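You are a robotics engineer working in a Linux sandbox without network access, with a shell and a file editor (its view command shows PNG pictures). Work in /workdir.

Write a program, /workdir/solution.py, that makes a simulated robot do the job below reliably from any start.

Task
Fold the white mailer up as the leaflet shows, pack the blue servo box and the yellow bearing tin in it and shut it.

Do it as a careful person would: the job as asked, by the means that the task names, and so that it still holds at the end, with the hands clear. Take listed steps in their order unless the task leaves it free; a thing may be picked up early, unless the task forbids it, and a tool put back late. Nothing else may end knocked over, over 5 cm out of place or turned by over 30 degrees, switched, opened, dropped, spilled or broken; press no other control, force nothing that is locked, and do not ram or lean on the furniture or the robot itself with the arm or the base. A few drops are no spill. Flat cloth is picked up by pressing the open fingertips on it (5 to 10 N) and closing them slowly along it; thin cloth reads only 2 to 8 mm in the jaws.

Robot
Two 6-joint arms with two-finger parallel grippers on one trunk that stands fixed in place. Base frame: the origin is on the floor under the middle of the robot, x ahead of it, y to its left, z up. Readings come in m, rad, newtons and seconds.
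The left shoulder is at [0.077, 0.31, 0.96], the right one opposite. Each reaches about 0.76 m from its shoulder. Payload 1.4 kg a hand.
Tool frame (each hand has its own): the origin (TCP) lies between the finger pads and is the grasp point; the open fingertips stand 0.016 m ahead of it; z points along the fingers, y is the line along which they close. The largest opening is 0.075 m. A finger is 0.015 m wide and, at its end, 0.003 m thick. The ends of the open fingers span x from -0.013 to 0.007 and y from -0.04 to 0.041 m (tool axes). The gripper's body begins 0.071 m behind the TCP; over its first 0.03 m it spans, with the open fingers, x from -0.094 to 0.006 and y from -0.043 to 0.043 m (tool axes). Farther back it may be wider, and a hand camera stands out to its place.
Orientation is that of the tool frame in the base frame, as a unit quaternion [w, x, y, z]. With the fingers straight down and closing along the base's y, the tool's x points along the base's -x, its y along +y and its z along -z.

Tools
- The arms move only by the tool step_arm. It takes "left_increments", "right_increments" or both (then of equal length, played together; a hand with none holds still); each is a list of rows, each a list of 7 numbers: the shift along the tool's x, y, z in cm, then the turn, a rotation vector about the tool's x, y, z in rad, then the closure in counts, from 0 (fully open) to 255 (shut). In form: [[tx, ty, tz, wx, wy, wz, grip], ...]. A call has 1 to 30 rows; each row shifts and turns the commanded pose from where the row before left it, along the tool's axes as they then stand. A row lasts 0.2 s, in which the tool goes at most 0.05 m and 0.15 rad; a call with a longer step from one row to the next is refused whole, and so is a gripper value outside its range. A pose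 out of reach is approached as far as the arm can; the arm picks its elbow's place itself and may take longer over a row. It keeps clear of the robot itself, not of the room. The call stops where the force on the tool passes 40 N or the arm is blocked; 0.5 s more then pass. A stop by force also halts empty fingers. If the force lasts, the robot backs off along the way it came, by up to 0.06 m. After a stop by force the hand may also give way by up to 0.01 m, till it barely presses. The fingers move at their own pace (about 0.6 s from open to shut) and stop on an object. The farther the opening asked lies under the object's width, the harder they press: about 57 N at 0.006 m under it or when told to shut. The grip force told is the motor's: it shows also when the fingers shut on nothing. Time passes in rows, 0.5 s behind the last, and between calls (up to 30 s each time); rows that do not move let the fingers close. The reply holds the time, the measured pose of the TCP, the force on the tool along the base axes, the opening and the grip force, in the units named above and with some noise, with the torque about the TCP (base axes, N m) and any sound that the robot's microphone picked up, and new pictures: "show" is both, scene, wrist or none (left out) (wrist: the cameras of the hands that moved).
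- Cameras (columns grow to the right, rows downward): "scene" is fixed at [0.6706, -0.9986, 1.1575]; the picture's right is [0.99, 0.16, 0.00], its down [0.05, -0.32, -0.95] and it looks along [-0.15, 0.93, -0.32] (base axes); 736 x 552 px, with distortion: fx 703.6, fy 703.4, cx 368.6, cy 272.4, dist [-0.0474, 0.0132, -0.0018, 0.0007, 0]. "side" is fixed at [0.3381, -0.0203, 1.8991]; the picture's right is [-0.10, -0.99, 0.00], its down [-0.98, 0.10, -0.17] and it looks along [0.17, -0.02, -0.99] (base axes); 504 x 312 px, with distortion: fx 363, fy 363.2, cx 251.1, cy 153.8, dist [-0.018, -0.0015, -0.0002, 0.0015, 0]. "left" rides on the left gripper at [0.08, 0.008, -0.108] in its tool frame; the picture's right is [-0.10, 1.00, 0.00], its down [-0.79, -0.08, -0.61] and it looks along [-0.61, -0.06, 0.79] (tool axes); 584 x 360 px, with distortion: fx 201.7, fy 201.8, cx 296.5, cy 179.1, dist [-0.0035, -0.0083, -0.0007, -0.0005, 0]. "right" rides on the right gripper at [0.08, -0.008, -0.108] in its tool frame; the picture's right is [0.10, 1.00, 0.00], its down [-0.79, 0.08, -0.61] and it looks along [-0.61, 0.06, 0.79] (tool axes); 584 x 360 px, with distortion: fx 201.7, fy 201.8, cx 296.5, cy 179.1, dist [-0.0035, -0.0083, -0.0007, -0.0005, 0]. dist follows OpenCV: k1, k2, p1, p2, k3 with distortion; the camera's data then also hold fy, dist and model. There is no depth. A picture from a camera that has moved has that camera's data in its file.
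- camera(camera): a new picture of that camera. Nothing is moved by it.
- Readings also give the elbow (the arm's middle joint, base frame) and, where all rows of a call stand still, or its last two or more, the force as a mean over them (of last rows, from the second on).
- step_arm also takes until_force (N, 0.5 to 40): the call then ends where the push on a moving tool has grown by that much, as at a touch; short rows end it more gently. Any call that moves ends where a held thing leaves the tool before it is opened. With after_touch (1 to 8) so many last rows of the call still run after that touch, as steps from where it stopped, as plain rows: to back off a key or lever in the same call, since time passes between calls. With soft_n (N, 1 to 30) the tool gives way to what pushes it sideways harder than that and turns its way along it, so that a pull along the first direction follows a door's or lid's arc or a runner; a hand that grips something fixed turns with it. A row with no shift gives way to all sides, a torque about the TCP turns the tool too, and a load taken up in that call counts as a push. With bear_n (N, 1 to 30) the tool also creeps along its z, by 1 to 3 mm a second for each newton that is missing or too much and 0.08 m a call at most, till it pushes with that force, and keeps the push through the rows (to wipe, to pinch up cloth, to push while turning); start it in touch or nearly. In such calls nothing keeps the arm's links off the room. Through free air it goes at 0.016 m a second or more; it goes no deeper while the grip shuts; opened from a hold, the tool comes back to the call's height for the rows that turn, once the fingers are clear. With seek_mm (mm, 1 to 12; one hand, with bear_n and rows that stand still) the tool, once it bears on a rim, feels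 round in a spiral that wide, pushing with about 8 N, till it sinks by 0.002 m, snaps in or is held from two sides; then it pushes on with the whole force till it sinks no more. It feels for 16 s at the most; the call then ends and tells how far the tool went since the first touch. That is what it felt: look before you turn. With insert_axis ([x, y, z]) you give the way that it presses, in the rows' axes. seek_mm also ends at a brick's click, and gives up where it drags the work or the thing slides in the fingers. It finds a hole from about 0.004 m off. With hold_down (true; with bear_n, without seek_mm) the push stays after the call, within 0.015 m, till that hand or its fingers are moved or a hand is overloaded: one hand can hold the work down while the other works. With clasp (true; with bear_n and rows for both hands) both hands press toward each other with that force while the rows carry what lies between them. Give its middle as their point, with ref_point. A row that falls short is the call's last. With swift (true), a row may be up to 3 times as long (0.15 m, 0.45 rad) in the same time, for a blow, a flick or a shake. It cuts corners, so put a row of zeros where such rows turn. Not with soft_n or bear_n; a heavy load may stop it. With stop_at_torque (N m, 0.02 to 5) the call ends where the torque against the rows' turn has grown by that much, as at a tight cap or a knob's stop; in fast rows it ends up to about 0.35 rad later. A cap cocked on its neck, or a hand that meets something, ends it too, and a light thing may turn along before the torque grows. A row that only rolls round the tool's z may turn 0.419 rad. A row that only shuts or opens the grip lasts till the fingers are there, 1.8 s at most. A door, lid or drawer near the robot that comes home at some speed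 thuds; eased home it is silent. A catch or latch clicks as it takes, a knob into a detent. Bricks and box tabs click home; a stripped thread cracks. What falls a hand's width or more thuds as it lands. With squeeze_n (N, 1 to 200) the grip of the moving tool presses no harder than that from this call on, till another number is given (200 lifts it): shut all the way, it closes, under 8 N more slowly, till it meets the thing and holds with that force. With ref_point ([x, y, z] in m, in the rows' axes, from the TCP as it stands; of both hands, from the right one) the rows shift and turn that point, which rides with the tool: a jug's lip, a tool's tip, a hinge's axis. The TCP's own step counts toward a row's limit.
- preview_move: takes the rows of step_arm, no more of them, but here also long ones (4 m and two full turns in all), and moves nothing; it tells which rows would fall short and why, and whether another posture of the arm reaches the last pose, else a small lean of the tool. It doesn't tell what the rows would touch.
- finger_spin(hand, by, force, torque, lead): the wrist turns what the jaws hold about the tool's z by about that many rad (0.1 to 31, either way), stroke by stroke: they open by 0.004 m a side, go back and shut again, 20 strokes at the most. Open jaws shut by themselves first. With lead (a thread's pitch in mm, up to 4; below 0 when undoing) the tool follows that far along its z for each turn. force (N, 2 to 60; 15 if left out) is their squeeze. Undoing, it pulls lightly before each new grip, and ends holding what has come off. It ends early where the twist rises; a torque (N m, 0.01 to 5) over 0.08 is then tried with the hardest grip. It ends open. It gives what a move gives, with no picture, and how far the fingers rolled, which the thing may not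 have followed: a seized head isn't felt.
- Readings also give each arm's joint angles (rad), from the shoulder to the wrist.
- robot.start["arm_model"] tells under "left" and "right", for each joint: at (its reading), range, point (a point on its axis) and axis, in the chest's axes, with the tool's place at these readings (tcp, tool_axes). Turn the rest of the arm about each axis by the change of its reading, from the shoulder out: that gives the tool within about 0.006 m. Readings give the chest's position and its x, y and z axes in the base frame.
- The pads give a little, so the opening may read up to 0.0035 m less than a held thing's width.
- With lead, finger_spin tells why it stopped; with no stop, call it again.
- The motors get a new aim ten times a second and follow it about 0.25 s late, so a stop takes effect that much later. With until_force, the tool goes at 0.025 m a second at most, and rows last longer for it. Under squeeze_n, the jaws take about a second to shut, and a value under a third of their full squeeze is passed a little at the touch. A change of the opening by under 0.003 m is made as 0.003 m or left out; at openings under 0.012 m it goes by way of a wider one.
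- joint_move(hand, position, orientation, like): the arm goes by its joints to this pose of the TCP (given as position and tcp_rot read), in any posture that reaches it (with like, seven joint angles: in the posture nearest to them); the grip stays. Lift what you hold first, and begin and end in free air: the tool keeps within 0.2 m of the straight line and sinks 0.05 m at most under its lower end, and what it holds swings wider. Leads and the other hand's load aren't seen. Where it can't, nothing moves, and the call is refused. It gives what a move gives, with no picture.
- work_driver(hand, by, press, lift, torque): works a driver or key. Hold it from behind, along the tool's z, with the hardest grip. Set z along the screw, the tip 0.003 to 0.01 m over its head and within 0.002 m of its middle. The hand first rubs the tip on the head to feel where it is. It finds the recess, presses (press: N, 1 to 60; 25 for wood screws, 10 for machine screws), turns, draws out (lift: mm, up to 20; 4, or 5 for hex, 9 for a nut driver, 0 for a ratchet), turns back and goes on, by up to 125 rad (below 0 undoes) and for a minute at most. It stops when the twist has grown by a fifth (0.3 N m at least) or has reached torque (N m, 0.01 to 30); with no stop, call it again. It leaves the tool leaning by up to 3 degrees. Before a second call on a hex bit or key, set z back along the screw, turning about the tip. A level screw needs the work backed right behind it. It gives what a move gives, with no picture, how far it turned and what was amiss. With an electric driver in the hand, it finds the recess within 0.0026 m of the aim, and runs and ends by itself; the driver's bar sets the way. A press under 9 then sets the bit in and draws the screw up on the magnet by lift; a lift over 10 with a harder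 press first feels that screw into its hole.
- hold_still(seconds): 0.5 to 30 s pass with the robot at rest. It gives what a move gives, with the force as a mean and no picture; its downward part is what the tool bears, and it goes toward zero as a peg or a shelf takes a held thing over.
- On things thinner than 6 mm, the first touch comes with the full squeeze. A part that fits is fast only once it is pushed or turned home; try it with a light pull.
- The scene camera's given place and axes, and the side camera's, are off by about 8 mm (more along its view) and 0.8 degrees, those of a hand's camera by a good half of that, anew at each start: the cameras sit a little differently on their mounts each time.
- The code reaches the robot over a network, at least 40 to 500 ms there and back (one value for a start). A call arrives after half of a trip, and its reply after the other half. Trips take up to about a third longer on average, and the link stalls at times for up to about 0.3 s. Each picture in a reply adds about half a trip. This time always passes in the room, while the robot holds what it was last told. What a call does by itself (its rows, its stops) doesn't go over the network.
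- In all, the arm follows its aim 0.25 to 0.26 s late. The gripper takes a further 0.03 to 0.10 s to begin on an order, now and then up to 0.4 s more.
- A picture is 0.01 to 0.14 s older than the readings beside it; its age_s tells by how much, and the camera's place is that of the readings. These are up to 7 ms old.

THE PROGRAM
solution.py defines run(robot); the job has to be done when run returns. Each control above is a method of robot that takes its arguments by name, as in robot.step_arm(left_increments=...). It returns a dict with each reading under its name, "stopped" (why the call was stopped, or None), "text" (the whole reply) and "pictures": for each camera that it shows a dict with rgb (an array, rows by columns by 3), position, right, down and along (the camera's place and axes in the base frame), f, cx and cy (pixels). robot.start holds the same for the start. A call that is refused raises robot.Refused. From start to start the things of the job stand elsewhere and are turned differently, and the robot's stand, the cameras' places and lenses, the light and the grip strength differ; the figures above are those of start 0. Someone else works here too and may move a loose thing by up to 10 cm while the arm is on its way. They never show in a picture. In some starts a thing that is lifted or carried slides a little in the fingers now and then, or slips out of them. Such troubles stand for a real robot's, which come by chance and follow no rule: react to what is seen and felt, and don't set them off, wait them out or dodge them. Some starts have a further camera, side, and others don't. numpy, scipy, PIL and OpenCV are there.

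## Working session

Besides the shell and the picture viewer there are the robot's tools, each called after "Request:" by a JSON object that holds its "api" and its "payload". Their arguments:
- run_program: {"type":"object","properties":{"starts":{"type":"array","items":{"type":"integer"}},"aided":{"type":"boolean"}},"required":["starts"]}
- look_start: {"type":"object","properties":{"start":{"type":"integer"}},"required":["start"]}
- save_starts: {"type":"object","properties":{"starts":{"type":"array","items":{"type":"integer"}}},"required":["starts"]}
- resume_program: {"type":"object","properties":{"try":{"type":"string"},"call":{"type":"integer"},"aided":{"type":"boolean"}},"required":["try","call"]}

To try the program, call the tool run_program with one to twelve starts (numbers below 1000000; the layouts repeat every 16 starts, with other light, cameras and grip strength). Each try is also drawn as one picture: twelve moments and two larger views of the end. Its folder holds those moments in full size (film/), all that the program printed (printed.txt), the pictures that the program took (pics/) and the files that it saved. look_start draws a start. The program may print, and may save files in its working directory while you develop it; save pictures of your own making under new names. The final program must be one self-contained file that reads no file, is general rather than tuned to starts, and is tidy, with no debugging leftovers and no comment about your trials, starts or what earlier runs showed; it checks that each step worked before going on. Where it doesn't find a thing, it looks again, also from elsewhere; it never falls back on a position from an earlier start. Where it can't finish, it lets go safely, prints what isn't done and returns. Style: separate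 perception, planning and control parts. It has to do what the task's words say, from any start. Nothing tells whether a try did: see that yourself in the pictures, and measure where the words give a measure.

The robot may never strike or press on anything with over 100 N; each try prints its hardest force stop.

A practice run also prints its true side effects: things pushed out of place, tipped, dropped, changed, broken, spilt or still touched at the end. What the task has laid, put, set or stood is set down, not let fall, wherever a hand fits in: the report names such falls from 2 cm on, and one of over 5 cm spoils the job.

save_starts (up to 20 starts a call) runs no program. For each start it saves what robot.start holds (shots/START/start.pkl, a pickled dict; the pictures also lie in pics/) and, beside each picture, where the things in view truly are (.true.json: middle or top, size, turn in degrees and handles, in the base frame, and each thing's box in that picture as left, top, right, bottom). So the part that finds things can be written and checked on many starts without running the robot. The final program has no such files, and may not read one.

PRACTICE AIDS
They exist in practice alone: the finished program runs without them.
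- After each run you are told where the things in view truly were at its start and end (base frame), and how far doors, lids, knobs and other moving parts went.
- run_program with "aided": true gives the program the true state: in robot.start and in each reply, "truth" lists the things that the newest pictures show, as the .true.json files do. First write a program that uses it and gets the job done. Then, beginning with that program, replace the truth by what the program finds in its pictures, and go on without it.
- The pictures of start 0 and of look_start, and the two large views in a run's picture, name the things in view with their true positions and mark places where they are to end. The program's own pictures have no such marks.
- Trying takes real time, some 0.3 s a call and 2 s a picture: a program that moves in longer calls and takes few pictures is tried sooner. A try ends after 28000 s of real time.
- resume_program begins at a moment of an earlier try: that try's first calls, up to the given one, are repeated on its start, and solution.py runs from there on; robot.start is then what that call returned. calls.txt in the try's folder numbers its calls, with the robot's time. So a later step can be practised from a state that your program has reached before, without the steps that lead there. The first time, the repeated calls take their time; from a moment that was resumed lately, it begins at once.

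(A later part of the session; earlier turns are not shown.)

```bash
cd /workdir; cat src/80_job.py dev/harness.py dev/mk dev/lg
```

```text
class Job:
    """The steps of the job, each checked by sight, touch or sound and tried again if it failed."""

    def __init__(self, robot):
        self.hands = Hands(robot)
        self.ways_off, self.locked = {}, set()
        self.mailer = self.table = None

    def at(self, hand):
        return Layout(self.mailer, hand)

    def ready(self, hand):
        """The hand's resting place beside the mailer; beside where it belongs, if it lies far off."""
        place = on_table(*np.clip(self.mailer.place[:2, 3], (0.37, -0.06), (0.44, 0.06)),
                         np.clip(wrap(yaw_of(self.mailer.place) + np.pi / 2), -0.15, 0.15) - np.pi / 2)
        return ready_way(Layout(Mailer(place), hand))

    def move(self, hand, way, squeeze=None, carrying=False):
        self.hands.move({hand: way}, squeeze, carrying)

    def hold(self, hand, kind, ways, squeeze=None):
        """Put a hand on the mailer, unless it holds it in this way already."""
        held, off = self.ways_off.get(hand, (None, []))
        if held != kind:
            self.ways_off[hand] = (kind, ways[-1])
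            self.move(hand, off + ways[0], squeeze)

    def press(self, hand, kind):
        self.hold(hand, kind, hold_way(self.at(hand), *HOLDS[kind]))

    def release(self, *hands):
        self.hands.move({hand: self.ways_off.pop(hand)[1] + [self.ready(hand)]
                         for hand in hands if hand in self.ways_off})

    def back_off(self):
        """Loosen the jaws and draw both hands back from whatever they touch."""
        for hand in sorted(HANDS, key=lambda hand: hand in self.ways_off):
            here = Way(self.hands.tool(hand), min(self.hands.width(hand) + 0.02, OPENING), rest=2)
            ways = [[here, withdrawn(here, far, step=0.015), raised(withdrawn(here, far), 30)] for far in (70, 40, 15)]
            if hand in self.ways_off:
                ways.insert(0, self.ways_off.pop(hand)[1])
            for way in ways:
                try:
                    self.move(hand, way)
                    break
                except Hindered:
                    continue

    def look(self):
        """Bring the mailer's place and angles up to date, seen from the free hands and the room."""
        free = [hand for hand in HANDS if hand not in self.ways_off]
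        self.hands.move({hand: self.ready(hand) for hand in free})
        views = [self.hands.look(camera) for camera in free + list(self.hands.fixed)]
        self.mailer = self.sense(views)

    def achieve(self, goal, done, act, tries=3):
        for _ in range(tries):
            if done():
                return
            try:
                act()
            except Hindered as reason:
                print(f"While {goal}: {reason}.")
                self.back_off()
            self.look()
        if not done():
            raise Unfinished(goal)

    def bend(self, crease, least, act):
        self.achieve(f"folding the {crease}", lambda: self.mailer.angles[crease] >= least, act)

    # ---- making room

    def shift(self, thing):
        """Take a thing out of the hands' way, to where it can be picked up for packing."""
        place = self.find(thing)
        hand = "left" if place[1, 3] > 0 else "right"
        goal = parking(self.hands.arms[hand], thing, place, self.mailer, self.table)
        if goal is None:
            return
        grip, lean = self.pick(hand, thing, place, (PACKING_LEAN, 15, 0, 45))
        carry, off = shift_ways(thing, grip, goal @ grasp_for(thing, lean))
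        self.move(hand, carry, carrying=True)
        self.move(hand, off + [Way(park_pose(hand), OPENING)])

    def pick(self, hand, thing, place, leans):
        plan = plan_pick(self.hands.arms[hand], thing, place, leans)
        if plan is None:
            raise Hindered(f"the {thing.name} is out of reach")
        above, down = pick_way(plan[0])
        self.move(hand, above)
        place = self.find(thing, hand)
        plan = plan_pick(self.hands.arms[hand], thing, place, leans)
        above, down = pick_way(plan[0])
        self.move(hand, above[1:] + down, squeeze=20)
        if not self.hands.grips(hand, thing.size[1] - 0.001, 0.005):
            raise Hindered(f"the {thing.name} is not in the jaws")
        return plan

    def place_mailer(self, goal, slack):
        """Slide the mailer to where the hands can work on it."""
        def near():
            off = inverse(goal) @ self.mailer.place
            return (np.abs([*(1000 * off[:2, 3]), deg(yaw_of(off))]) < slack).all()

        def slide():
            self.release(*HANDS)
            end = goal
            if self.mailer.angles["back wall"] < 45:
                ways, end = plan_slide(self.hands.arms, self.mailer.place, goal, self.table)
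                self.hands.move(ways, squeeze=30)
            else:
                self.hold("left", "lid", lid_hold_way(self.at("left")), 200)
                on, off = lid_hold_way(Layout(Mailer(goal), "left"))
                self.move("left", [Way(on[-1].tool, 0, step=0.01, rest=2)])
                self.ways_off["left"] = ("lid", off)
                self.release("left")
            self.mailer = Mailer(end, self.mailer.angles)

        self.achieve("sliding the mailer into reach", near, slide, tries=7)

    # ---- folding

    def score(self, hand, flap):
        """Bend a flap of the flat blank up a little."""
        def act():
            self.place_mailer(work_place(self.table, 0.39, flat=True), (30, 18, 8))
            self.move(hand, plan_score(self.hands.arms[hand], self.at(hand), flap), 6)

        self.achieve(f"bending up the {flap}", lambda: self.at(hand).angle(flap) >= 12, act, tries=5)

    def raise_walls(self):
        def lift_lid():
            self.press("right", "beside the lid's swing")
            self.move("left", lid_lift_way(self.at("left")))

        def back_wall():
            self.press("right", "on the side flap")
            self.move("left", back_wall_way(self.at("left")))
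            self.release("right")

        def front_wall():
            self.press("right", "behind the front wall's swing")
            self.move("left", front_wall_way(self.at("left")))

        self.bend("back wall", 45, lift_lid)
        self.bend("back wall", 76, back_wall)
        self.place_mailer(work_place(self.table, 0.40), (18, 13, 5))
        self.bend("front wall", 72, front_wall)

    def fold_ears(self, hand, least=76):
        def act():
            self.steady(OTHER[hand])
            at = self.at(hand)
            self.move(hand, [way for ear in open_ears() for way in ear_way(at, ear)])

        def open_ears():
            return [ear for ear in ("front ear", "back ear") if self.at(hand).angle(ear) < least]

        self.achieve(f"folding the {hand} ears", lambda: not open_ears(), act)

    def steady(self, hand):
        """Hold the mailer down with one hand while the other works."""
        self.release(OTHER[hand])
        if hand in self.locked:
            self.hold(hand, "side wall", side_hold_way(self.at(hand)), 200)
        elif self.ways_off.get(hand, (None,))[0] != "behind the front wall's swing":
            self.press(hand, "on the floor")

    def fold_side(self, hand):
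        other = OTHER[hand]

        def lift():
            self.steady(other)
            self.move(hand, side_lift_way(self.at(hand)), 12)

        def crease():
            self.steady(other)
            grip, bending, off = ridge_crease_way(self.at(hand))
            self.move(hand, grip, 30)
            self.move(hand, bending + off, 50)

        def roll():
            self.steady(other)
            at, self.hands.clicks = self.at(hand), 0
            self.move(hand, side_raise_way(at), 10)
            if other not in self.locked:
                ways = ear_hold_way(self.at(other))
                self.hold(other, "ears", ways, 10)
                self.move(other, ways[1])
            self.move(hand, side_roll_way(at))
            for way, squeeze in side_lock_strokes(at) * 3:
                self.move(hand, way, squeeze)
                if self.hands.clicks >= 2:
                    self.locked.add(hand)
                    break
            self.move(hand, side_leave_way(at))
            self.release(other)

        if self.mailer.angles[f"{hand} wall top"] < 42:
            self.bend(f"{hand} outer wall", 22, lift)
        self.bend(f"{hand} wall top", 42, crease)
        self.achieve(f"locking the {hand} side wall", lambda: hand in self.locked, roll)

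    def pack(self, thing):
        place = self.find(thing)
        hand = "left" if place[1, 3] > self.mailer.place[1, 3] else "right"
        grip, _ = self.pick(hand, thing, place, (PACKING_LEAN,))
        carry, off = pack_ways(self.mailer, hand, thing, grip)
        self.move(hand, carry, carrying=True)
        self.move(hand, off)

    def shut(self):
        def crease_tuck():
            self.hold("left", "lid", lid_hold_way(self.at("left")), 200)
            self.move("right", tuck_crease_way(self.at("right")), 200)

        def wings():
            self.hold("left", "lid", lid_hold_way(self.at("left")), 200)
            self.hold("right", "wing", wing_way(self.at("right")), 12)
            self.hold("left", "wing", wing_way(self.at("left")), 12)
            self.release("right")

        def close():
            self.hold("left", "wing", wing_way(self.at("left")), 12)
            self.move("right", tuck_way(self.at("right")), 10)
            self.release("left")
            self.move("right", shut_way(self.at("right")))

        self.bend("tuck flap", 25, crease_tuck)
        self.achieve("folding the lid's wings", lambda: min(self.at(h).angle("lid wing") for h in HANDS) >= 92, wings)
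        self.achieve("shutting the lid", lambda: self.mailer.angles["lid"] >= 85, close, tries=1)

    def steps(self):
        def start():
            place, views = survey(self.hands)
            self.mailer, self.table = Mailer(place), self.map_table(views)

        def prepare():
            for thing in THINGS:
                self.shift(thing)
            self.look()
            self.place_mailer(work_place(self.table, 0.39, flat=True), (20, 10, 4))

        def score():
            self.score("right", "inner wall")
            for flap in SCORES:
                self.score("left", flap)

        def pack():
            for thing in THINGS:
                self.pack(thing)
                self.look()

        def second_side():
            self.fold_ears("left", 80)
            self.fold_side("left")

        return [("survey", start), ("prepare", prepare), ("score", score), ("walls", self.raise_walls),
                ("ears", lambda: [self.fold_ears(hand) for hand in HANDS]),
                ("right", lambda: self.fold_side("right")), ("left", second_side), ("pack", pack), ("shut", self.shut)]


# development only
import pickle,glob,os,time,traceback,inspect
np.set_printoptions(precision=4,suppress=True,linewidth=170)
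_LOG=open('log.txt','w');SHOTS=[];CFG=dict(truth=True,stop=None,verbose=False)
def note(*a): print(*a,file=_LOG,flush=True)
SHORT=lambda n:''.join(w[0] for w in n.replace('white mailer ','').split()).upper()
class Spy:
    def __init__(s,robot): s.r=robot;s.start=robot.start;s.n=0;s.Refused=robot.Refused;s.last=robot.start;s.truth={};s.tag='';s._tr(robot.start)
    def _tr(s,r):
        t=r.get('truth')
        if isinstance(t,dict): t=t['things']
        s.fresh={x['name']:x for x in t or []};s.truth.update(s.fresh)
    def __getattr__(s,name):
        f=getattr(s.r,name)
        def g(**k):
            r=f(**k);s.n+=1;s._tr(r)
            if 'time_s' in r: s.last=r
            extra=[l for l in r['text'].split('\n') if l and not any(l.startswith(k) for k in('left_','right_','chest','time_s','left joints allow','right joints allow','taken','stops so far'))]
            if extra or r['stopped']: note('  #%d'%s.n,*[e.split('(the readings')[0].split('; the comm')[0] for e in extra or [r['stopped']]])
            return r
        return g
def pic(v): return dict(rgb=v.rgb,position=v.pose[:3,3],right=v.pose[:3,0],down=v.pose[:3,1],along=v.pose[:3,2],f=v.focal[0],fy=v.focal[1],cx=v.centre[0],cy=v.centre[1],dist=v.distortion)
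def keep(job,kind,views,**more):
    h=job.hands;sp=h.robot
    SHOTS.append(dict(kind=kind,tag=f'{sp.tag} #{sp.n}',pics=[(getattr(v,'name',''),pic(v)) for v in views],truth=dict(sp.truth),tools={k:h.tool(k) for k in HANDS},widths={k:h.width(k) for k in HANDS},W=getattr(h,'W',None),
        prior=job.mailer and (job.mailer.place,dict(job.mailer.angles)),held={k:v[0] for k,v in job.ways_off.items()},**more))
_look=Hands.look
def _look2(self,camera):
    v=_look(self,camera);v.name=camera;return v
Hands.look=_look2
def true_frame(sp,n='white mailer'):
    m=sp.truth[n];return on_table(*m['centre'][:2],rad(m['yaw']))
def true_angles(sp): return {k:sp.truth['white mailer '+k]['now'] for k in CREASES if 'white mailer '+k in sp.truth}
def angles(sp,since={}):
    m=sp.truth.get('white mailer')
    if not m: return ''
    return ' '.join(f'{SHORT(n)}={v:.0f}' for n,v in true_angles(sp).items() if abs(v-since.get(n,0))>2.5)+f' @{m["centre"][0]*1000:.0f},{m["centre"][1]*1000:.0f},{m["yaw"]:.0f}'+(f' tilt {m["tilt"]}' if m.get('tilt') else '')
def where(hands,h,B,tip=TIP): return np.round(apply(inverse(B)@hands.tool(h),tip)*1000).astype(int)
_move=Hands.move;_SEEN={}
def _move2(self,ways,*a,**k):
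    fr=[f.function for f in inspect.stack(0)[1:7] if f.function not in('move','<lambda>','achieve','bend','<dictcomp>')];sp=self.robot
    if fr[0] not in('look','release','hold','press'): sp.tag=fr[0] if fr[0]!='act' else fr[1]
    try: _move(self,ways,*a,**k)
    finally:
        if ways and CFG['verbose'] and hasattr(self,'W') and fr[0]!='look':
            note(f' {sp.n}',fr[0],*[f"{h[0]}{where(self,h,self.W@true_frame(sp))} w{self.width(h)*1000:.0f}/{self.reply[h+'_gripper_force']:.0f}" for h in ways],angles(sp,_SEEN));_SEEN.update(true_angles(sp))
Hands.move=_move2
class StubTable:
    def __init__(s,edge,far): s.edge,s.far=edge,far
    def room(s,p): p=np.asarray(p);return np.minimum(np.minimum(p[...,0]-s.edge,s.far-p[...,0]),np.minimum(.5-p[...,1],p[...,1]+.55))
LAY=[(.485,-.023,.35,.78),(.379,-.068,.24,.72),(.41,.05,.24,.72),(.394,-.128,.25,.72),(.366,-.091,.25,.72),(.458,-.053,.245,.72),(.469,-.124,.255,.72),(.298,.017,.13,.61),(.4,-.18,.21,.68),(.394,-.123,.22,.70),(.431,-.095,.28,.74),(.434,-.181,.245,.72),(.427,.054,.26,.72),(.317,-.038,.19,.66),(.395,-.116,.25,.72),(.341,-.129,.19,.66)]
class DevJob(Job):
    def map_table(self,views):
        sp=self.hands.robot
        if sp.truth:
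            self.hands.W=self.mailer0@inverse(true_frame(sp));note('world shift',np.round((self.mailer0-true_frame(sp))[:2,3]*1000,1),round(deg(yaw_of(self.hands.W)),1))
        keep(self,'survey',views,place=self.mailer0)
        if hasattr(Job,'map_table'): return Job.map_table(self,views)
        t=sp.start['truth'];t=t['things'] if isinstance(t,dict) else t;c=[x for x in t if x['name']=='white mailer'][0]['centre']
        l=min(LAY,key=lambda l:np.hypot(l[0]-c[0],l[1]-c[1]));d=(self.mailer0-true_frame(sp))[0,3];return StubTable(l[2]+d,l[3]+d)
    def sense(self,views):
        sp=self.hands.robot;keep(self,'look',views);old=self.mailer.angles
        note(f'LOOK {sp.n} {sp.tag}:',angles(sp,old))
        return Mailer(self.hands.W@true_frame(sp),{**old,**true_angles(sp)})
    def find(self,thing,hand=None):
        keep(self,'thing',[self.hands.look(c) for c in([hand] if hand else self.hands.cameras)],thing=thing.name);sp=self.hands.robot
        note('find',thing.name,sp.truth[thing.name]['centre'],sp.truth[thing.name]['yaw'])
        return self.hands.W@true_frame(sp,thing.name)
_survey=survey
def survey(hands):
    r=_survey(hands);DevJob.mailer0=r[0];return r
class _P(pickle.Pickler):
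    def persistent_id(s,o):
        if isinstance(o,Spy): return 'spy'
        if isinstance(o,type) and globals().get(o.__name__) is o and o.__module__==Job.__module__: return o.__name__
def dump(job):
    def enc(o):
        if isinstance(o,Spy): return None
        if type(o).__module__==Job.__module__: return ('obj',type(o).__name__,enc({k:v for k,v in o.__dict__.items() if k!='reply'}))
        if isinstance(o,dict): return {k:enc(v) for k,v in o.items()}
        if isinstance(o,(list,tuple)): return type(o)(enc(v) for v in o)
        return o
    return enc(job)
def load(o):
    if isinstance(o,tuple) and len(o)==3 and isinstance(o[0],str) and o[0]=='obj':
        c=globals()[o[1]];x=c.__new__(c);x.__dict__.update(load(o[2]));return x
    if isinstance(o,dict): return {k:load(v) for k,v in o.items()}
    if isinstance(o,(list,tuple)): return type(o)(load(v) for v in o)
    return o
def checkpoint(job,name):
    sp=job.hands.robot;r=job.hands.reply=sp.hold_still(seconds=0.5)
    pickle.dump(dict(job=dump(job),n=sp.n,truth=sp.truth,name=name,key=(r['time_s'],r['left_position'],r['right_position'])),open(f'ck_{name}.pkl','wb'));note(f'== {name} call {sp.n} t={r["time_s"]:.0f}')
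def restore(sp):
    r=sp.start
    if r['time_s']==0: return DevJob(sp),None
    best=None
    for f in glob.glob('/workdir/runs/*/ck_*.pkl'):
        c=pickle.load(open(f,'rb'))
        if 'job' not in c: continue
        k=c['key'];e=abs(k[0]-r['time_s'])*0.001+np.abs(np.r_[k[1],k[2]]-np.r_[r['left_position'],r['right_position']]).sum()-1e-14*os.path.getmtime(f)
        if best is None or e<best[0]: best=(e,c,f)
    e,c,f=best;note('resumed',f,round(e,4));job=load(c['job']);job.hands.robot=sp;job.hands.reply=r;sp.n=c['n'];sp.truth={**c['truth'],**sp.truth};_SEEN.update(true_angles(sp))
    return job,c['name']
def main(sp):
    job,name=restore(sp);steps=job.steps();names=[n for n,_ in steps]
    for n,f in steps[names.index(name)+1 if name else 0:]:
        f();checkpoint(job,n)
        if n==CFG['stop']: break
def run(robot):
    sp=Spy(robot);t=time.time()
    try: main(sp)
    except Exception: note(traceback.format_exc()[-500:])
    finally:
        note('END',angles(sp),'calls',sp.n,'real',round(time.time()-t),'from',time.strftime('%H:%M:%S',time.gmtime(t)));pickle.dump(SHOTS,open('shots.pkl','wb'))
#!/bin/bash
# dev/mk [experiment.py] : build a development solution.py
cd /workdir; cat src/[0-9]*.py dev/harness.py $1 > solution.py; python3 -m py_compile solution.py
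#!/bin/bash
# dev/lg [count] [width] [grep -v pattern]
for d in $(ls -d /workdir/runs/* | sort -V | tail -${1:-1}); do echo "#### $(basename $d)"; sed 's/  */ /g;s/\[ /[/g' $d/log.txt | grep -v -E "${3:-zzzz}" | cut -c1-${2:-200}; done
```

```bash
cd /workdir; cat src/40_perception.py; grep -n "def pinch_way" -A32 dev/old/src/50_planning.py
```

```text
# ======================================================================================
# Perception
# ======================================================================================

class View:
    """A picture with its lens and the camera's pose (x right, y down, z along)."""

    def __init__(self, picture):
        self.rgb = np.ascontiguousarray(picture["rgb"])
        u, _, v = np.linalg.svd(np.array([picture[k] for k in ("right", "down", "along")], float).T)
        self.pose = pose(picture["position"], u @ v)
        self.focal = np.array([picture["f"], picture.get("fy", picture["f"])], float)
        self.centre = np.array([picture["cx"], picture["cy"]], float)
        self.distortion = np.array(picture.get("dist", np.zeros(5)), float)
        self.size = np.array(self.rgb.shape[1::-1])
        colour = self.rgb.astype(np.float32)
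        self.grey = gaussian_filter(colour.mean(2), 0.7)
        self.blue = gaussian_filter(np.log(colour[..., 2] + 15), 0.7)
        self.paleness = gaussian_filter(np.log((colour[..., 2] + 8) / (colour[..., 0] + 8)), 1.0)
        dark = (self.grey < 0.42 * np.percentile(self.grey, 85)).astype(np.uint8)
        self.dark = cv2.morphologyEx(dark, cv2.MORPH_OPEN, np.ones((5, 5), np.uint8))

    def project(self, points, camera=None):
        """Pixels of points; those behind the camera land far outside the picture."""
        camera = self.pose if camera is None else camera
        local = (points - camera[:3, 3]) @ camera[:3, :3]
        depth = np.maximum(local[..., 2], 1e-4)
        x, y = local[..., 0] / depth, local[..., 1] / depth
        k1, k2, p1, p2, k3 = self.distortion
        r2 = np.minimum(x * x + y * y, 1.2 * ((self.size / 2 / self.focal)**2).sum())
        scale = 1 + r2 * (k1 + r2 * (k2 + r2 * k3))
        xc, yc = np.clip(x, -2, 2), np.clip(y, -2, 2)
        bent = np.stack([x * scale + 2 * p1 * xc * yc + p2 * (r2 + 2 * xc * xc),
                         y * scale + p1 * (r2 + 2 * yc * yc) + 2 * p2 * xc * yc], -1)
        return bent * self.focal + self.centre

    def inside(self, pixels, border=3):
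        return ((pixels > border) & (pixels < self.size - 1 - border)).all(-1)

    def rays(self, pixels):
        lens = np.array([[self.focal[0], 0, self.centre[0]], [0, self.focal[1], self.centre[1]],
                         [0, 0, 1]])
        flat = cv2.undistortPoints(np.asarray(pixels, float).reshape(-1, 1, 2), lens,
                                   self.distortion).reshape(-1, 2)
        return np.column_stack([flat, np.ones(len(flat))]) @ self.pose[:3, :3].T

    def on_plane(self, pixels, z):
        rays, eye = self.rays(pixels), self.pose[:3, 3]
        return eye + rays * ((z - eye[2]) / np.minimum(rays[:, 2], -1e-3))[:, None]


def sample(image, pixels, order=1):
    return map_coordinates(image, [pixels[..., 1], pixels[..., 0]], order=order, mode="nearest")


def search_blank(views, near=None):
    """The flat blank's rough place on the table by its shape, and how well it matches."""
    cell, half = 0.004, 75
    centre, reach = ((0.42, 0.0), (80, 110)) if near is None else (near[:2, 3], (36, 36))
    xs, ys = (c + cell * np.arange(-r - half, r + half + 1) for c, r in zip(centre, reach))
    table = np.stack([*np.meshgrid(xs, ys), np.full((len(ys), len(xs)), TABLE_Z + BOARD)], -1)
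    evidence = np.zeros(table.shape[:2], np.float32)
    for view in views:
        pixels = view.project(table)
        seen = view.inside(pixels) & (sample(view.dark, pixels, 0) == 0)
        pale = sample(view.paleness, pixels)
        if seen.sum() > 500:
            wood = np.percentile(pale[seen], 25)
            white = max(np.percentile(pale[seen], 97), wood + 0.2)
            evidence += seen * np.clip((pale - (wood + white) / 2) * 3 / (white - wood), -1, 1)
    evidence = np.clip(evidence, -1, 1).astype(np.float32)
    x, y = np.meshgrid(*[cell * np.arange(-half, half + 1)] * 2)
    mask = blank_mask(x, y).astype(np.float32)
    template = (2 * mask - 1) * np.abs(mask - gaussian_filter(mask, 4))
    template /= np.abs(template).sum()
    yaws = np.arange(-180, 180, 3.0) if near is None else deg(yaw_of(near)) + np.arange(-45, 46, 1.5)
    best = (-1.0, None)
    for yaw in yaws:
        turn = cv2.getRotationMatrix2D((half, half), -yaw, 1)
        scores = cv2.matchTemplate(evidence, cv2.warpAffine(template, turn, template.shape),
                                   cv2.TM_CCORR)
        _, score, _, (i, j) = cv2.minMaxLoc(scores)
        if score > best[0]:
            best = (score, on_table(xs[i + half], ys[j + half], rad(yaw)))
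    return best[1], best[0]


RIM, RIM_NORMALS = blank_rim()


def strongest_step(steps, offsets):
    """For each row of a filter's answers the place of its peak, between samples, and its height."""
    k = np.clip(steps.argmax(1), 1, len(offsets) - 2)
    a, b, c = (steps[np.arange(len(k)), k + d] for d in (-1, 0, 1))
    fraction = np.clip(0.5 * (a - c) / np.minimum(a - 2 * b + c, -1e-9), -1, 1)
    return offsets[k] + fraction * (offsets[1] - offsets[0]), b


class Sighting:
    """A camera's pose in the flat blank's frame, fitted to the rim in one picture."""

    def __init__(self, view, blank):
        start, shift = inverse(blank) @ view.pose, np.zeros(6)
        hidden = cv2.dilate(view.dark, np.ones((7, 7), np.uint8))
        along = np.cross([0, 0, 1], RIM_NORMALS)

        def camera(v):
            return pose(start[:3, 3] + v[:3], rot_exp(v[3:]) @ start[:3, :3])

        self.count = 0
        for radius in (14, 10, 7, 5, 3, 3):
            pixels = view.project(RIM, camera(shift))
            tangent = view.project(RIM + 0.001 * along, camera(shift)) - pixels
            normal = np.column_stack([-tangent[:, 1], tangent[:, 0]])
            normal /= np.linalg.norm(normal, axis=1)[:, None] + 1e-9
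            offsets = np.arange(-radius - 0.5, radius + 0.6, 0.5)
            profile = sample(view.paleness if radius > 5 else view.blue,
                             pixels[:, None] + offsets[None, :, None] * normal[:, None])
            offset, height = strongest_step(profile[:, :-2] - profile[:, 2:], offsets[1:-1])
            found = pixels + offset[:, None] * normal
            use = (height > 0.035) & view.inside(found) & (sample(hidden, found, 0) == 0)
            if use.sum() < 40:
                return

            def misfit(v):
                off = ((view.project(RIM[use], camera(v)) - found[use]) * normal[use]).sum(1)
                return np.concatenate([off, 20 * v[:3], 4 * v[3:]])

            fit = least_squares(misfit, shift, loss="cauchy", f_scale=max(0.5, radius / 5),
                                x_scale=0.01, max_nfev=12)
            shift = fit.x
        close = np.abs(fit.fun[:-6]) < 0.8
        if close.mean() > 0.7:
            self.count = close.sum()
        self.camera = camera(shift)
        self.covariance = 0.35 * np.linalg.inv(fit.jac.T @ fit.jac)

    def misfit(self, camera, slack=0.0):
        """How far another pose of the camera lies from the sighting, in standard deviations."""
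        off = np.concatenate([camera[:3, 3] - self.camera[:3, 3],
                              rot_log(camera[:3, :3] @ self.camera[:3, :3].T)])
        spread = self.covariance + np.diag([0.0004 + slack] * 3 + [0.0015 + 3 * slack] * 3)**2
        return np.linalg.solve(np.linalg.cholesky(spread), off)


FINGERTIP_CORNERS = np.array([mm(6.0, -38.8, 14.0), mm(6.0, 38.8, 14.0)])


def find_fingertips(views, seat):
    """The pixels of the open fingertips, which stay dark in all pictures of a hand's camera."""
    brightest = np.max([v.rgb.mean(2) / np.percentile(v.grey, 85) for v in views], 0)
    found = []
    for u, v in views[0].project(FINGERTIP_CORNERS, seat).astype(int) - 20:
        window = cv2.resize(brightest[v:v + 48, u:u + 41].astype(np.float32), None, fx=5, fy=5,
                            interpolation=cv2.INTER_CUBIC)
        level = (np.percentile(window[-50:], 8) + np.median(window[:60])) / 2
        count, labels, stats, _ = cv2.connectedComponentsWithStats((window < level).astype(np.uint8))
        rows, columns = np.nonzero(labels == 1 + stats[1:, 4].argmax()) if count > 1 else ([0], [0])
        top = np.min(rows)
        if top < 3:
            return None
        found.append([u + (columns[rows < top + 8].mean() + 0.5) / 5 - 0.5, v + top / 5 - 0.5])
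    return np.array(found)


def calibrate(arms, records, fingertips, places):
    """Fit the arms' errors and the blank's places to the sightings of the flat blank.

    A record is (hand, joints, heading, sighting, index into places). Returns the places
    and each record's misfit.
    """
    loads = [weight_load(hand, q) for hand, q, *_ in records]

    def unpack(x):
        for k, hand in enumerate(HANDS):
            arms[hand].errors = x[36 * k:36 * k + 36].reshape(6, 6) * ArmModel.SPREAD
        return [on_table(*v) for v in 0.01 * x[72:].reshape(-1, 3)]

    def sighting_misfits(x):
        blanks = unpack(x)
        seats = {hand: arms[hand].camera_in_tool() for hand in HANDS}
        return [seen.misfit(inverse(blanks[k]) @ arms[hand].tool(q, heading, load) @ seats[hand])
                for (hand, q, heading, seen, k), load in zip(records, loads)]

    def misfit(x):
        parts = sighting_misfits(x)
        for hand, (view, pixels) in fingertips.items():
            seat = arms[hand].camera_in_tool()
            parts.append((view.project(FINGERTIP_CORNERS, seat) - pixels).ravel() / 0.25)
        off = np.concatenate(parts)
        return np.concatenate([off / (1 + (off / 4)**2)**0.25, x[:72]])

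    start = np.concatenate([(arms[hand].errors / ArmModel.SPREAD).ravel() for hand in HANDS]
                           + [100 * np.array([*T[:2, 3], yaw_of(T)]) for T in places])
    x = least_squares(misfit, start, max_nfev=10, ftol=1e-4).x
    return unpack(x), [np.linalg.norm(m) for m in sighting_misfits(x)]


118:def pinch_way(crease, along, width, tilt, flip, turn=48, press=13, behind=0.004):
119-    """One finger holds the blank down behind a crease while the other takes the flap's edge up.
120-
121-    Returns the way down, the pinch and the way off.
122-    """
123-    opening = min(width + behind + 0.008, OPENING)
124-    R = rot_x(rad(-2.5)) @ rot_y(rad(tilt)) @ rot_z(np.pi * flip) @ DOWN
125-    down = tip_at(np.array([along, opening / 2 - behind, BOARD / 2 + 0.0063 * abs(R[2, 0])]), R)
126-    pivot = np.array([0, -behind - 0.004, BOARD])
127-
128-    def at(height, turn, jaws, force, inward=0.0, **pace):
129-        turned = pose(pivot + UP * height) @ pose(R=rot_x(rad(turn))) @ pose(-pivot - [0, inward, 0])
130-        return Way(crease @ turned @ down, jaws, -force * UP, **pace)
131-
132-    shut, bite = width - 0.02, (opening - width - behind) / 2
133-    return ([at(0.06, 0, opening, 0), at(0.025, 0, opening, 0), at(0, 0, opening, 1, step=0.008),
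134-             at(0, 0, opening, press, rest=1)],
135-            [at(0, 0, shut, press, bite, rest=4), at(0, turn, shut, press, bite, step=0.012)],
136-            [at(0, turn, OPENING, 3, step=0.02, rest=2), at(0.03, turn, OPENING, 0, step=0.02),
137-             at(0.07, turn / 2, OPENING, 0)])
138-
139-
140-def hold_way(box, spot, R, press=12):
141-    """A shut hand comes down on a flat panel and presses it to the table; and its way back."""
142-    R = box[:3, :3] @ R
143-    point = apply(box, mm(*spot, 3)) + UP * tip_drop(R)
144-
145-    def at(height, force=0, **pace):
146-        return Way(tip_at(point + height * UP, R), 0, -force * UP, **pace)
147-
148-    return ([at(0.08), at(0.025), at(0, 1, step=0.008), at(0, press, rest=1)],
149-            [at(0, 1), at(0.012, step=0.008), at(0.08)])
150-
```

```bash
cd /workdir; cat dev/xlib.py | cut -c1-260 | sed -n 1,364p | grep -n "def " ; cat dev/design.py dev/mont.py dev/x.py
```

```text
1:def begin(sp):
8:def at(B,p,R,tip=TIP): return B@pose(mm(*p)-R@tip,R)
9:def where(hands,h,B,tip=TIP): return np.round(apply(inverse(B)@hands.tool(h),tip)*1000,1)
10:def att(toward,t,roll=0): return rot_z(rad(toward))@rot_y(-rad(t))@DOWN@rot_z(rad(roll))
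11:def tilted(toward,t): return att(toward,t)[:,2]
12:def truthB(hands): return hands.W@true_frame(hands.robot)
13:def now(sp,n): return sp.truth['white mailer '+n]['now']
14:def status(hands,B,tag,*hs):
16:def lowest(R,w=0):
20:def cage(hands,A,C,nooks,press=2.0,mu=0.8,step=0.012,squeeze=1.0):
26:        def W(p,f=(0,0,0),**k): return Way(pose(p-R@TIP,R),0,f,**k)
35:def W(B,p,R,opening=0,push=(0,0,0),**k): return Way(tip_at(apply(B,mm(*p)),B[:3,:3]@R),opening,B[:3,:3]@np.array(push,float),**k)
36:def polar(name,along,r,th,off,ang={}): return round_crease(crease_frame(name,{k:rad(v) for k,v in ang.items()}),along,r,th,off)*1000
37:def flat(x): return [x] if isinstance(x,Way) else [w for y in x for w in flat(y)]
38:def lift(hands,h,n,al,wd,wait=4,**k):
51:def ang(sp): return {k:sp.truth['white mailer '+k]['now'] for k in CREASES if 'white mailer '+k in sp.truth}
52:def sweep(B,n,A,al,th,r,off,att,f=0,rad_f=0,**k):
55:def seen(hands,h,B,n,A,tag,only):
57:def up(w,d=.05,v=UP,**k): return Way(pose(d*np.asarray(v))@w.tool,w.opening,**k)
58:def roll_way(B,h,y=-15,tilt=22):
60:    def at(I,lean,gap,f=(0,0),t=tilt,**k):
64:    def P(r,a): return np.array([r*np.cos(rad(a)),r*np.sin(rad(a))])
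73:def jaws(B,h,mid,lean,gap,f=(0,0),y=-15,t=22,**k):
76:def score_way(crease, along, width, tilt, flip, turn=48, press=18, opening=OPENING, drag=.006,inward=0):
79:    def at(edge,turn,height=0,push=(0,0),jaws=opening,about=0,**pace):
91:def score(hands,h,n,al,wd,wait=4,squeeze=6,**k):
93:    def st(t): 
105:def fing(B,h,I,lean,gap,f=(0,0),y=-15,t=22,**k):
108:def P2(r,a): return np.array([r*np.cos(rad(a)),r*np.sin(rad(a))])
109:def inner_tip(hands,h,C):
111:def strad(B,h,o,beta,s,gap,c=0,f=(0,0),**k):
113:def chain(B,h,o,t,i,r=42,d=45,f=(0,0),off=(0,0),top=57,**k):
117:def mir(h,b,l,r): return (b,l,r) if h=='left' else (180-b,l,-r)
118:def holder(hands,h,B,spot,at,f):
121:def back_wall(hands):
124:    def P(th,x,o,lean,f=1.2,fx=0,**k):
127:    def st(t): p=where(hands,'left',B);note(t,p,round(deg(np.arctan2(p[2]-1.5,p[1]-56.5))),angles(sp,'BW L LLW ROW LBE RBE'))
144:def front_wall(hands):
152:def ears(hands,h):
163:def repush(hands,h):
171:def leave(hands,h,B):
173:def ear_hold(B,h,lean=38):
176:def roll(hands,L,B,finish=True):
178:    def st(t): note(t,*inner_tip(hands,L,C),round(hands.width(L)*1000),hands.reply[L+'_gripper_force'],angles(sp,f'{H}OW {H}WT {H}IW FW BW {H}FE {H}BE'))
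187:def E_(B,h,g,f=12,lean=38,**k): return W(B,(96*SIDE[h],0,np.interp(g,(18,38,48,60,72),(47,53,57,61,63))),leaning(*mir(h,0,lean,180)),g/1000,(0,0,-f),**k)
188:def roll(hands,L,B,finish=True,other=None):
190:    def st(t): note(t,*inner_tip(hands,L,C),round(hands.width(L)*1000),hands.reply[L+'_gripper_force'],angles(sp,f'{H}OW {H}WT {H}IW FW BW {H}FE {H}BE {H}LW'))
191:    def close(*G):
203:def side_log(hands,L,B):
205:    def st(t): note(t,*inner_tip(hands,L,C),round(hands.width(L)*1000),hands.reply[L+'_gripper_force'],np.round(C[:3,:3].T@hands.reply[L+'_contact_force'])[1:],angles(sp,f'{H}OW {H}WT {H}IW FW BW {H}FE {H}BE {H}LW'))
207:def prefold(hands,L,B):
215:def side_log(hands,L,B):
217:    def st(t):
221:def first_raise(hands,L,B):
225:def prefold(hands,L,B):
233:def second_raise(hands,L,B):
238:def hook(hands,L,B):
242:def click(hands,L,B):
250:def grip_side(hands,L,B,f=12):
252:def off_side(hands,L,B):
254:def ears(hands,h,top=152,force=2.5):
265:def prefold(hands,L,B,s0=11):
274:def prefold(hands,L,B,dx=0,last=-12,lean=16):
283:def item(hands,n):
285:def pack(hands,h,n,x,wd):
287:    def G(T,R,z,g,f=0,**k): return Way(tip_at(T[:3,3]+UP*z/1000,R),g/1000,(0,0,-f),**k)
296:def grip_front(hands,h,B,x=40,f=10,tilt=0):
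299:def wing(hands,h,B,gap=18,depth=45,lean=58,z=135):
302:    def J(x,y,g,**k): return W(Lf,(s*(87.3+x),y+g/2,z),R,g/1000,**{'step':.012,**k})
309:def pack(hands,h,n,x,wd,lean=30,y=-6):
311:    def G(T,R,z,g,f=0,back=0,**k): return Way(tip_at(T[:3,3]+UP*z/1000-R[:,2]*back/1000,R),g/1000,(0,0,-f),**k)
321:def lidframe(B,lid=0): return B@pose(mm(0,56.5,60.5),rot_x(rad(lid)))
322:def J(Lf,h,x,y,g,z=60,lean=60,**k):
325:def lid_log(hands,h,Lf): return lambda t:note(t,where(hands,h,Lf).round(),round(hands.width(h)*1000),round(hands.reply[h+'_gripper_force']),angles(hands.robot,'L LLW RLW TF'))
326:def grip_lid(hands,h,B):
328:def off_lid(hands,h,B):
330:def wing(hands,h,B,depth=42):
336:def wedge(B,h,lid,tuck,r=28,extra=0,x=58,side=60,f=0,lean=-33,ft=0,**k):
342:def off_wing(hands,h,B):
344:def tuck(hands,h,B,top=75):
346:    def T(t,x,g,r=14,**k): return W(Lf@pose(mm(0,0,109.8),rot_x(rad(t))),(SIDE[h]*x,0,r),leaning(*mir(h,0,60,0)),g/1000,**{'step':.015,**k})
350:def wing(hands,h,B,depth=42):
356:def wedge(B,h,lid,tuck,r=28,extra=0,x=58,side=60,f=0,lean=-33,P=0,**k):
361:def lid_press(B,h,lid,lean,g,P=0,s=82,x=52,dz=0,**k):
"""offline clearance checks"""
from core import *
from scipy.spatial import cKDTree
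def _ring(x0,x1,y0,y1,s,d=5):
    nx,ny=max(2,int(abs(x1-x0)/d)+1),max(2,int(abs(y1-y0)/d)+1)
    X,Y=np.linspace(x0,x1,nx),np.linspace(y0,y1,ny)
    return [(x,y,s) for x in X for y in(y0,y1)]+[(x,y,s) for x in(x0,x1) for y in Y]
_S=[0,10,25,50,66,75];_X=[-6,-13,-26,-52,-94,-94];_T=[4,5,9,20,25,25]
FINGER=np.array([p for s in np.arange(0,76,3) for p in _ring(np.interp(s,_S,_X),6.5,0,np.interp(s,_S,_T),s,4)],float)
BODY=[p for s in(70,77,85,92,100) for p in _ring(-94,8,-48,48,s,7)]+[(x,y,s) for s in(70,100) for x in range(-90,8,10) for y in range(-40,41,10)]
BODY+=[(-44+30*np.cos(a),30*np.sin(a),s) for s in range(100,215,9) for a in np.arange(0,6.28,.3)]
BODY+=[p for s in(112,120,128,137,145) for p in _ring(72,105,-20,20,s,7)]+[p for s in(122,138) for p in _ring(-15,72,-10,10,s,7)]
BODY=np.array(BODY,float)
def _tool(P): return np.c_[P[:,0],P[:,1],16-P[:,2]]/1000
def cloud(hand,T,w):
    "world points, distance from the tip"
    F=np.vstack([FINGER*[1,s,1]+[0,s*w*500,0] for s in(1,-1)]);P=np.vstack([F,BODY]);out=[apply(T,_tool(P))];s=[P[:,2]]
    q=backward(hand,T);_,pts,ax=arm_chain(hand,q)
    out5=ax[4]*-SIDE[hand]
    for a,b,r in((pts[4]+0.03*out5,pts[4]+0.10*out5,.034),(pts[4]+0.06*out5,pts[3],.034),(pts[3],pts[2],.036)):
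        u=unit(b-a);v=unit(np.cross(u,[.3,.2,1]));c=np.array([a+t*(b-a)+r*(np.cos(k)*v+np.sin(k)*np.cross(u,v)) for t in np.linspace(0,1,int(np.linalg.norm(b-a)/.015)+2) for k in np.arange(0,6.28,.5)])
        out.append(c);s.append(np.full(len(c),300))
    return np.vstack(out),np.concatenate(s),joint_room(q)
def panel_dist(P,name,T):
    L=apply(inverse(T),P)*1000;O=np.array(PANELS[name][3],float);A=O;Bv=np.roll(O,-1,0)-O
    d=L[:,None,:2]-A;t=np.clip((d*Bv).sum(2)/((Bv**2).sum(1)+1e-9),0,1);e=np.linalg.norm(d-t[...,None]*Bv,axis=2).min(1)
    cross=((A[:,1]>L[:,None,1])!=(A[:,1]+Bv[:,1]>L[:,None,1]))&(L[:,None,0]<A[:,0]+Bv[:,0]*(L[:,None,1]-A[:,1])/(Bv[:,1]+1e-12))
    e[cross.sum(1)%2==1]=0
    return np.hypot(e,np.abs(L[:,2]-1.5))-1.5
def clearance(B,ang,tools,contact=(),tip=14):
    """tools {hand:(T,opening)}; contact: names that the fingertips may touch. Returns {what:mm}"""
    poses=panel_poses(ang);out={};C={}
    for h,(T,w) in tools.items():
        P,s,room=cloud(h,T,w);C[h]=P;out[h[0]+':reach']=deg(room)*3
        out[h[0]+':table']=(P[s>tip,2].min()-TABLE_Z)*1000
        out[h[0]+':shelf']=np.maximum(P[:,0]-0.16,np.maximum(P[:,2]-0.9,0.8-P[:,2])).min()*1000
        for n in PANELS:
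            Tn=B@poses[n];O=np.array(PANELS[n][3]);c=apply(Tn,np.r_[O.mean(0),0]/1000)
            m=np.linalg.norm(P-c,axis=1)<np.linalg.norm(O-O.mean(0),axis=1).max()/1000+0.03
            if n in contact: m&=s>tip
            if m.any(): out[h[0]+':'+n]=panel_dist(P[m],n,Tn).min()+(4 if n in contact else 0)
    if len(C)==2: out['hands']=cKDTree(C['left']).query(C['right'],distance_upper_bound=0.06)[0].min()*1000-12
    return out
def worst(c,n=3,below=12): return ', '.join(f'{k} {v:.0f}' for k,v in sorted(c.items(),key=lambda kv:kv[1])[:n] if v<below)
def draw(B,ang,tools,size=420,span=0.62):
    poses=panel_poses(ang);ims=[]
    for (u,v),c in(((0,1),(0,.04)),((0,2),(0,.2)),((1,2),(.04,.2))):
        im=np.full((size,size,3),255,np.uint8);px=lambda P:np.c_[size/2+(P[:,u]-c[0])*size/span,size/2-(P[:,v]-c[1])*size/span].astype(np.int32)
        for h,(T,w) in tools.items():
            p=px(apply(inverse(B),cloud(h,T,w)[0]));p=p[((p>=0)&(p<size)).all(1)];im[p[:,1],p[:,0]]=(255,0,0) if h=='left' else (0,130,0)
        for n in PANELS: O=np.array(PANELS[n][3])/1000;cv2.polylines(im,[px(apply(poses[n],np.c_[O,np.full(len(O),.0015)]))],True,(0,0,0),1)
        ims.append(im)
    return np.hstack(ims)

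def tilted(toward,t): return np.array([np.cos(rad(toward))*np.sin(rad(t)),np.sin(rad(toward))*np.sin(rad(t)),-np.cos(rad(t))])
def att(toward,t,roll=0):
    "fingers lean t toward the bearing; roll 0: camera side underneath (behind), +-90: camera level"
    return rot_z(rad(toward))@rot_y(-rad(t))@DOWN@rot_z(rad(roll))
def at(B,p,R,tip=TIP): return B@pose(mm(*p)-R@tip,R)
def P_(x,y=0,yaw=-90): return on_table(x,y,rad(yaw))
def search(f,*grids,n=5):
    import itertools
    out=[]
    for g in itertools.product(*grids):
        c={}
        for d in f(*g):
            for k,v in d.items(): c[k]=min(c.get(k,99),v)
            if min(c.values())<-15: break
        out.append((min(c.values()),g,worst(c,4,25)))
    for o in sorted(out,key=lambda o:-o[0])[:n]: print(round(o[0]),o[1],o[2])
def polar(along,r,th,off=0): return np.array([along,r*np.cos(rad(th))+off*np.sin(rad(th)),1.5+r*np.sin(rad(th))-off*np.cos(rad(th))])
def cp(name,ang,along,r,th,off): return apply(crease_frame(name,ang),polar(along,r,th,off)/1000)*1000
import sys,cv2,numpy as np,glob,pickle
def mont(ims,cols,w,out='/tmp/a.png',labels=None):
    h=max(int(i.shape[0]*w/i.shape[1]) for i in ims);T=[]
    for k,i in enumerate(ims):
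        t=np.zeros((h,w,3),np.uint8);hh=int(i.shape[0]*w/i.shape[1]);t[:hh]=cv2.resize(i,(w,hh),interpolation=cv2.INTER_AREA if w<i.shape[1] else cv2.INTER_CUBIC)
        if labels: cv2.putText(t,str(labels[k]),(4,16),0,0.5,(255,40,40),1,cv2.LINE_AA)
        T.append(t)
    while len(T)%cols: T.append(np.zeros_like(T[0]))
    cv2.imwrite(out,np.vstack([np.hstack(T[i:i+cols]) for i in range(0,len(T),cols)])[...,::-1])
def last(): return sorted(glob.glob('/workdir/runs/*'),key=lambda s:int(s.split('/')[-1].split('_')[0]))[-1]
if __name__=='__main__':
    S=pickle.load(open(last()+'/shots.pkl','rb'))
    idx=eval(sys.argv[3]) if len(sys.argv)>3 else range(len(S))
    mont([S[i]['pic']['rgb'] for i in idx],int(sys.argv[1]),int(sys.argv[2]),labels=[f'{i} {S[i]["tag"]}' for i in idx])
CFG.update(verbose=True)
```

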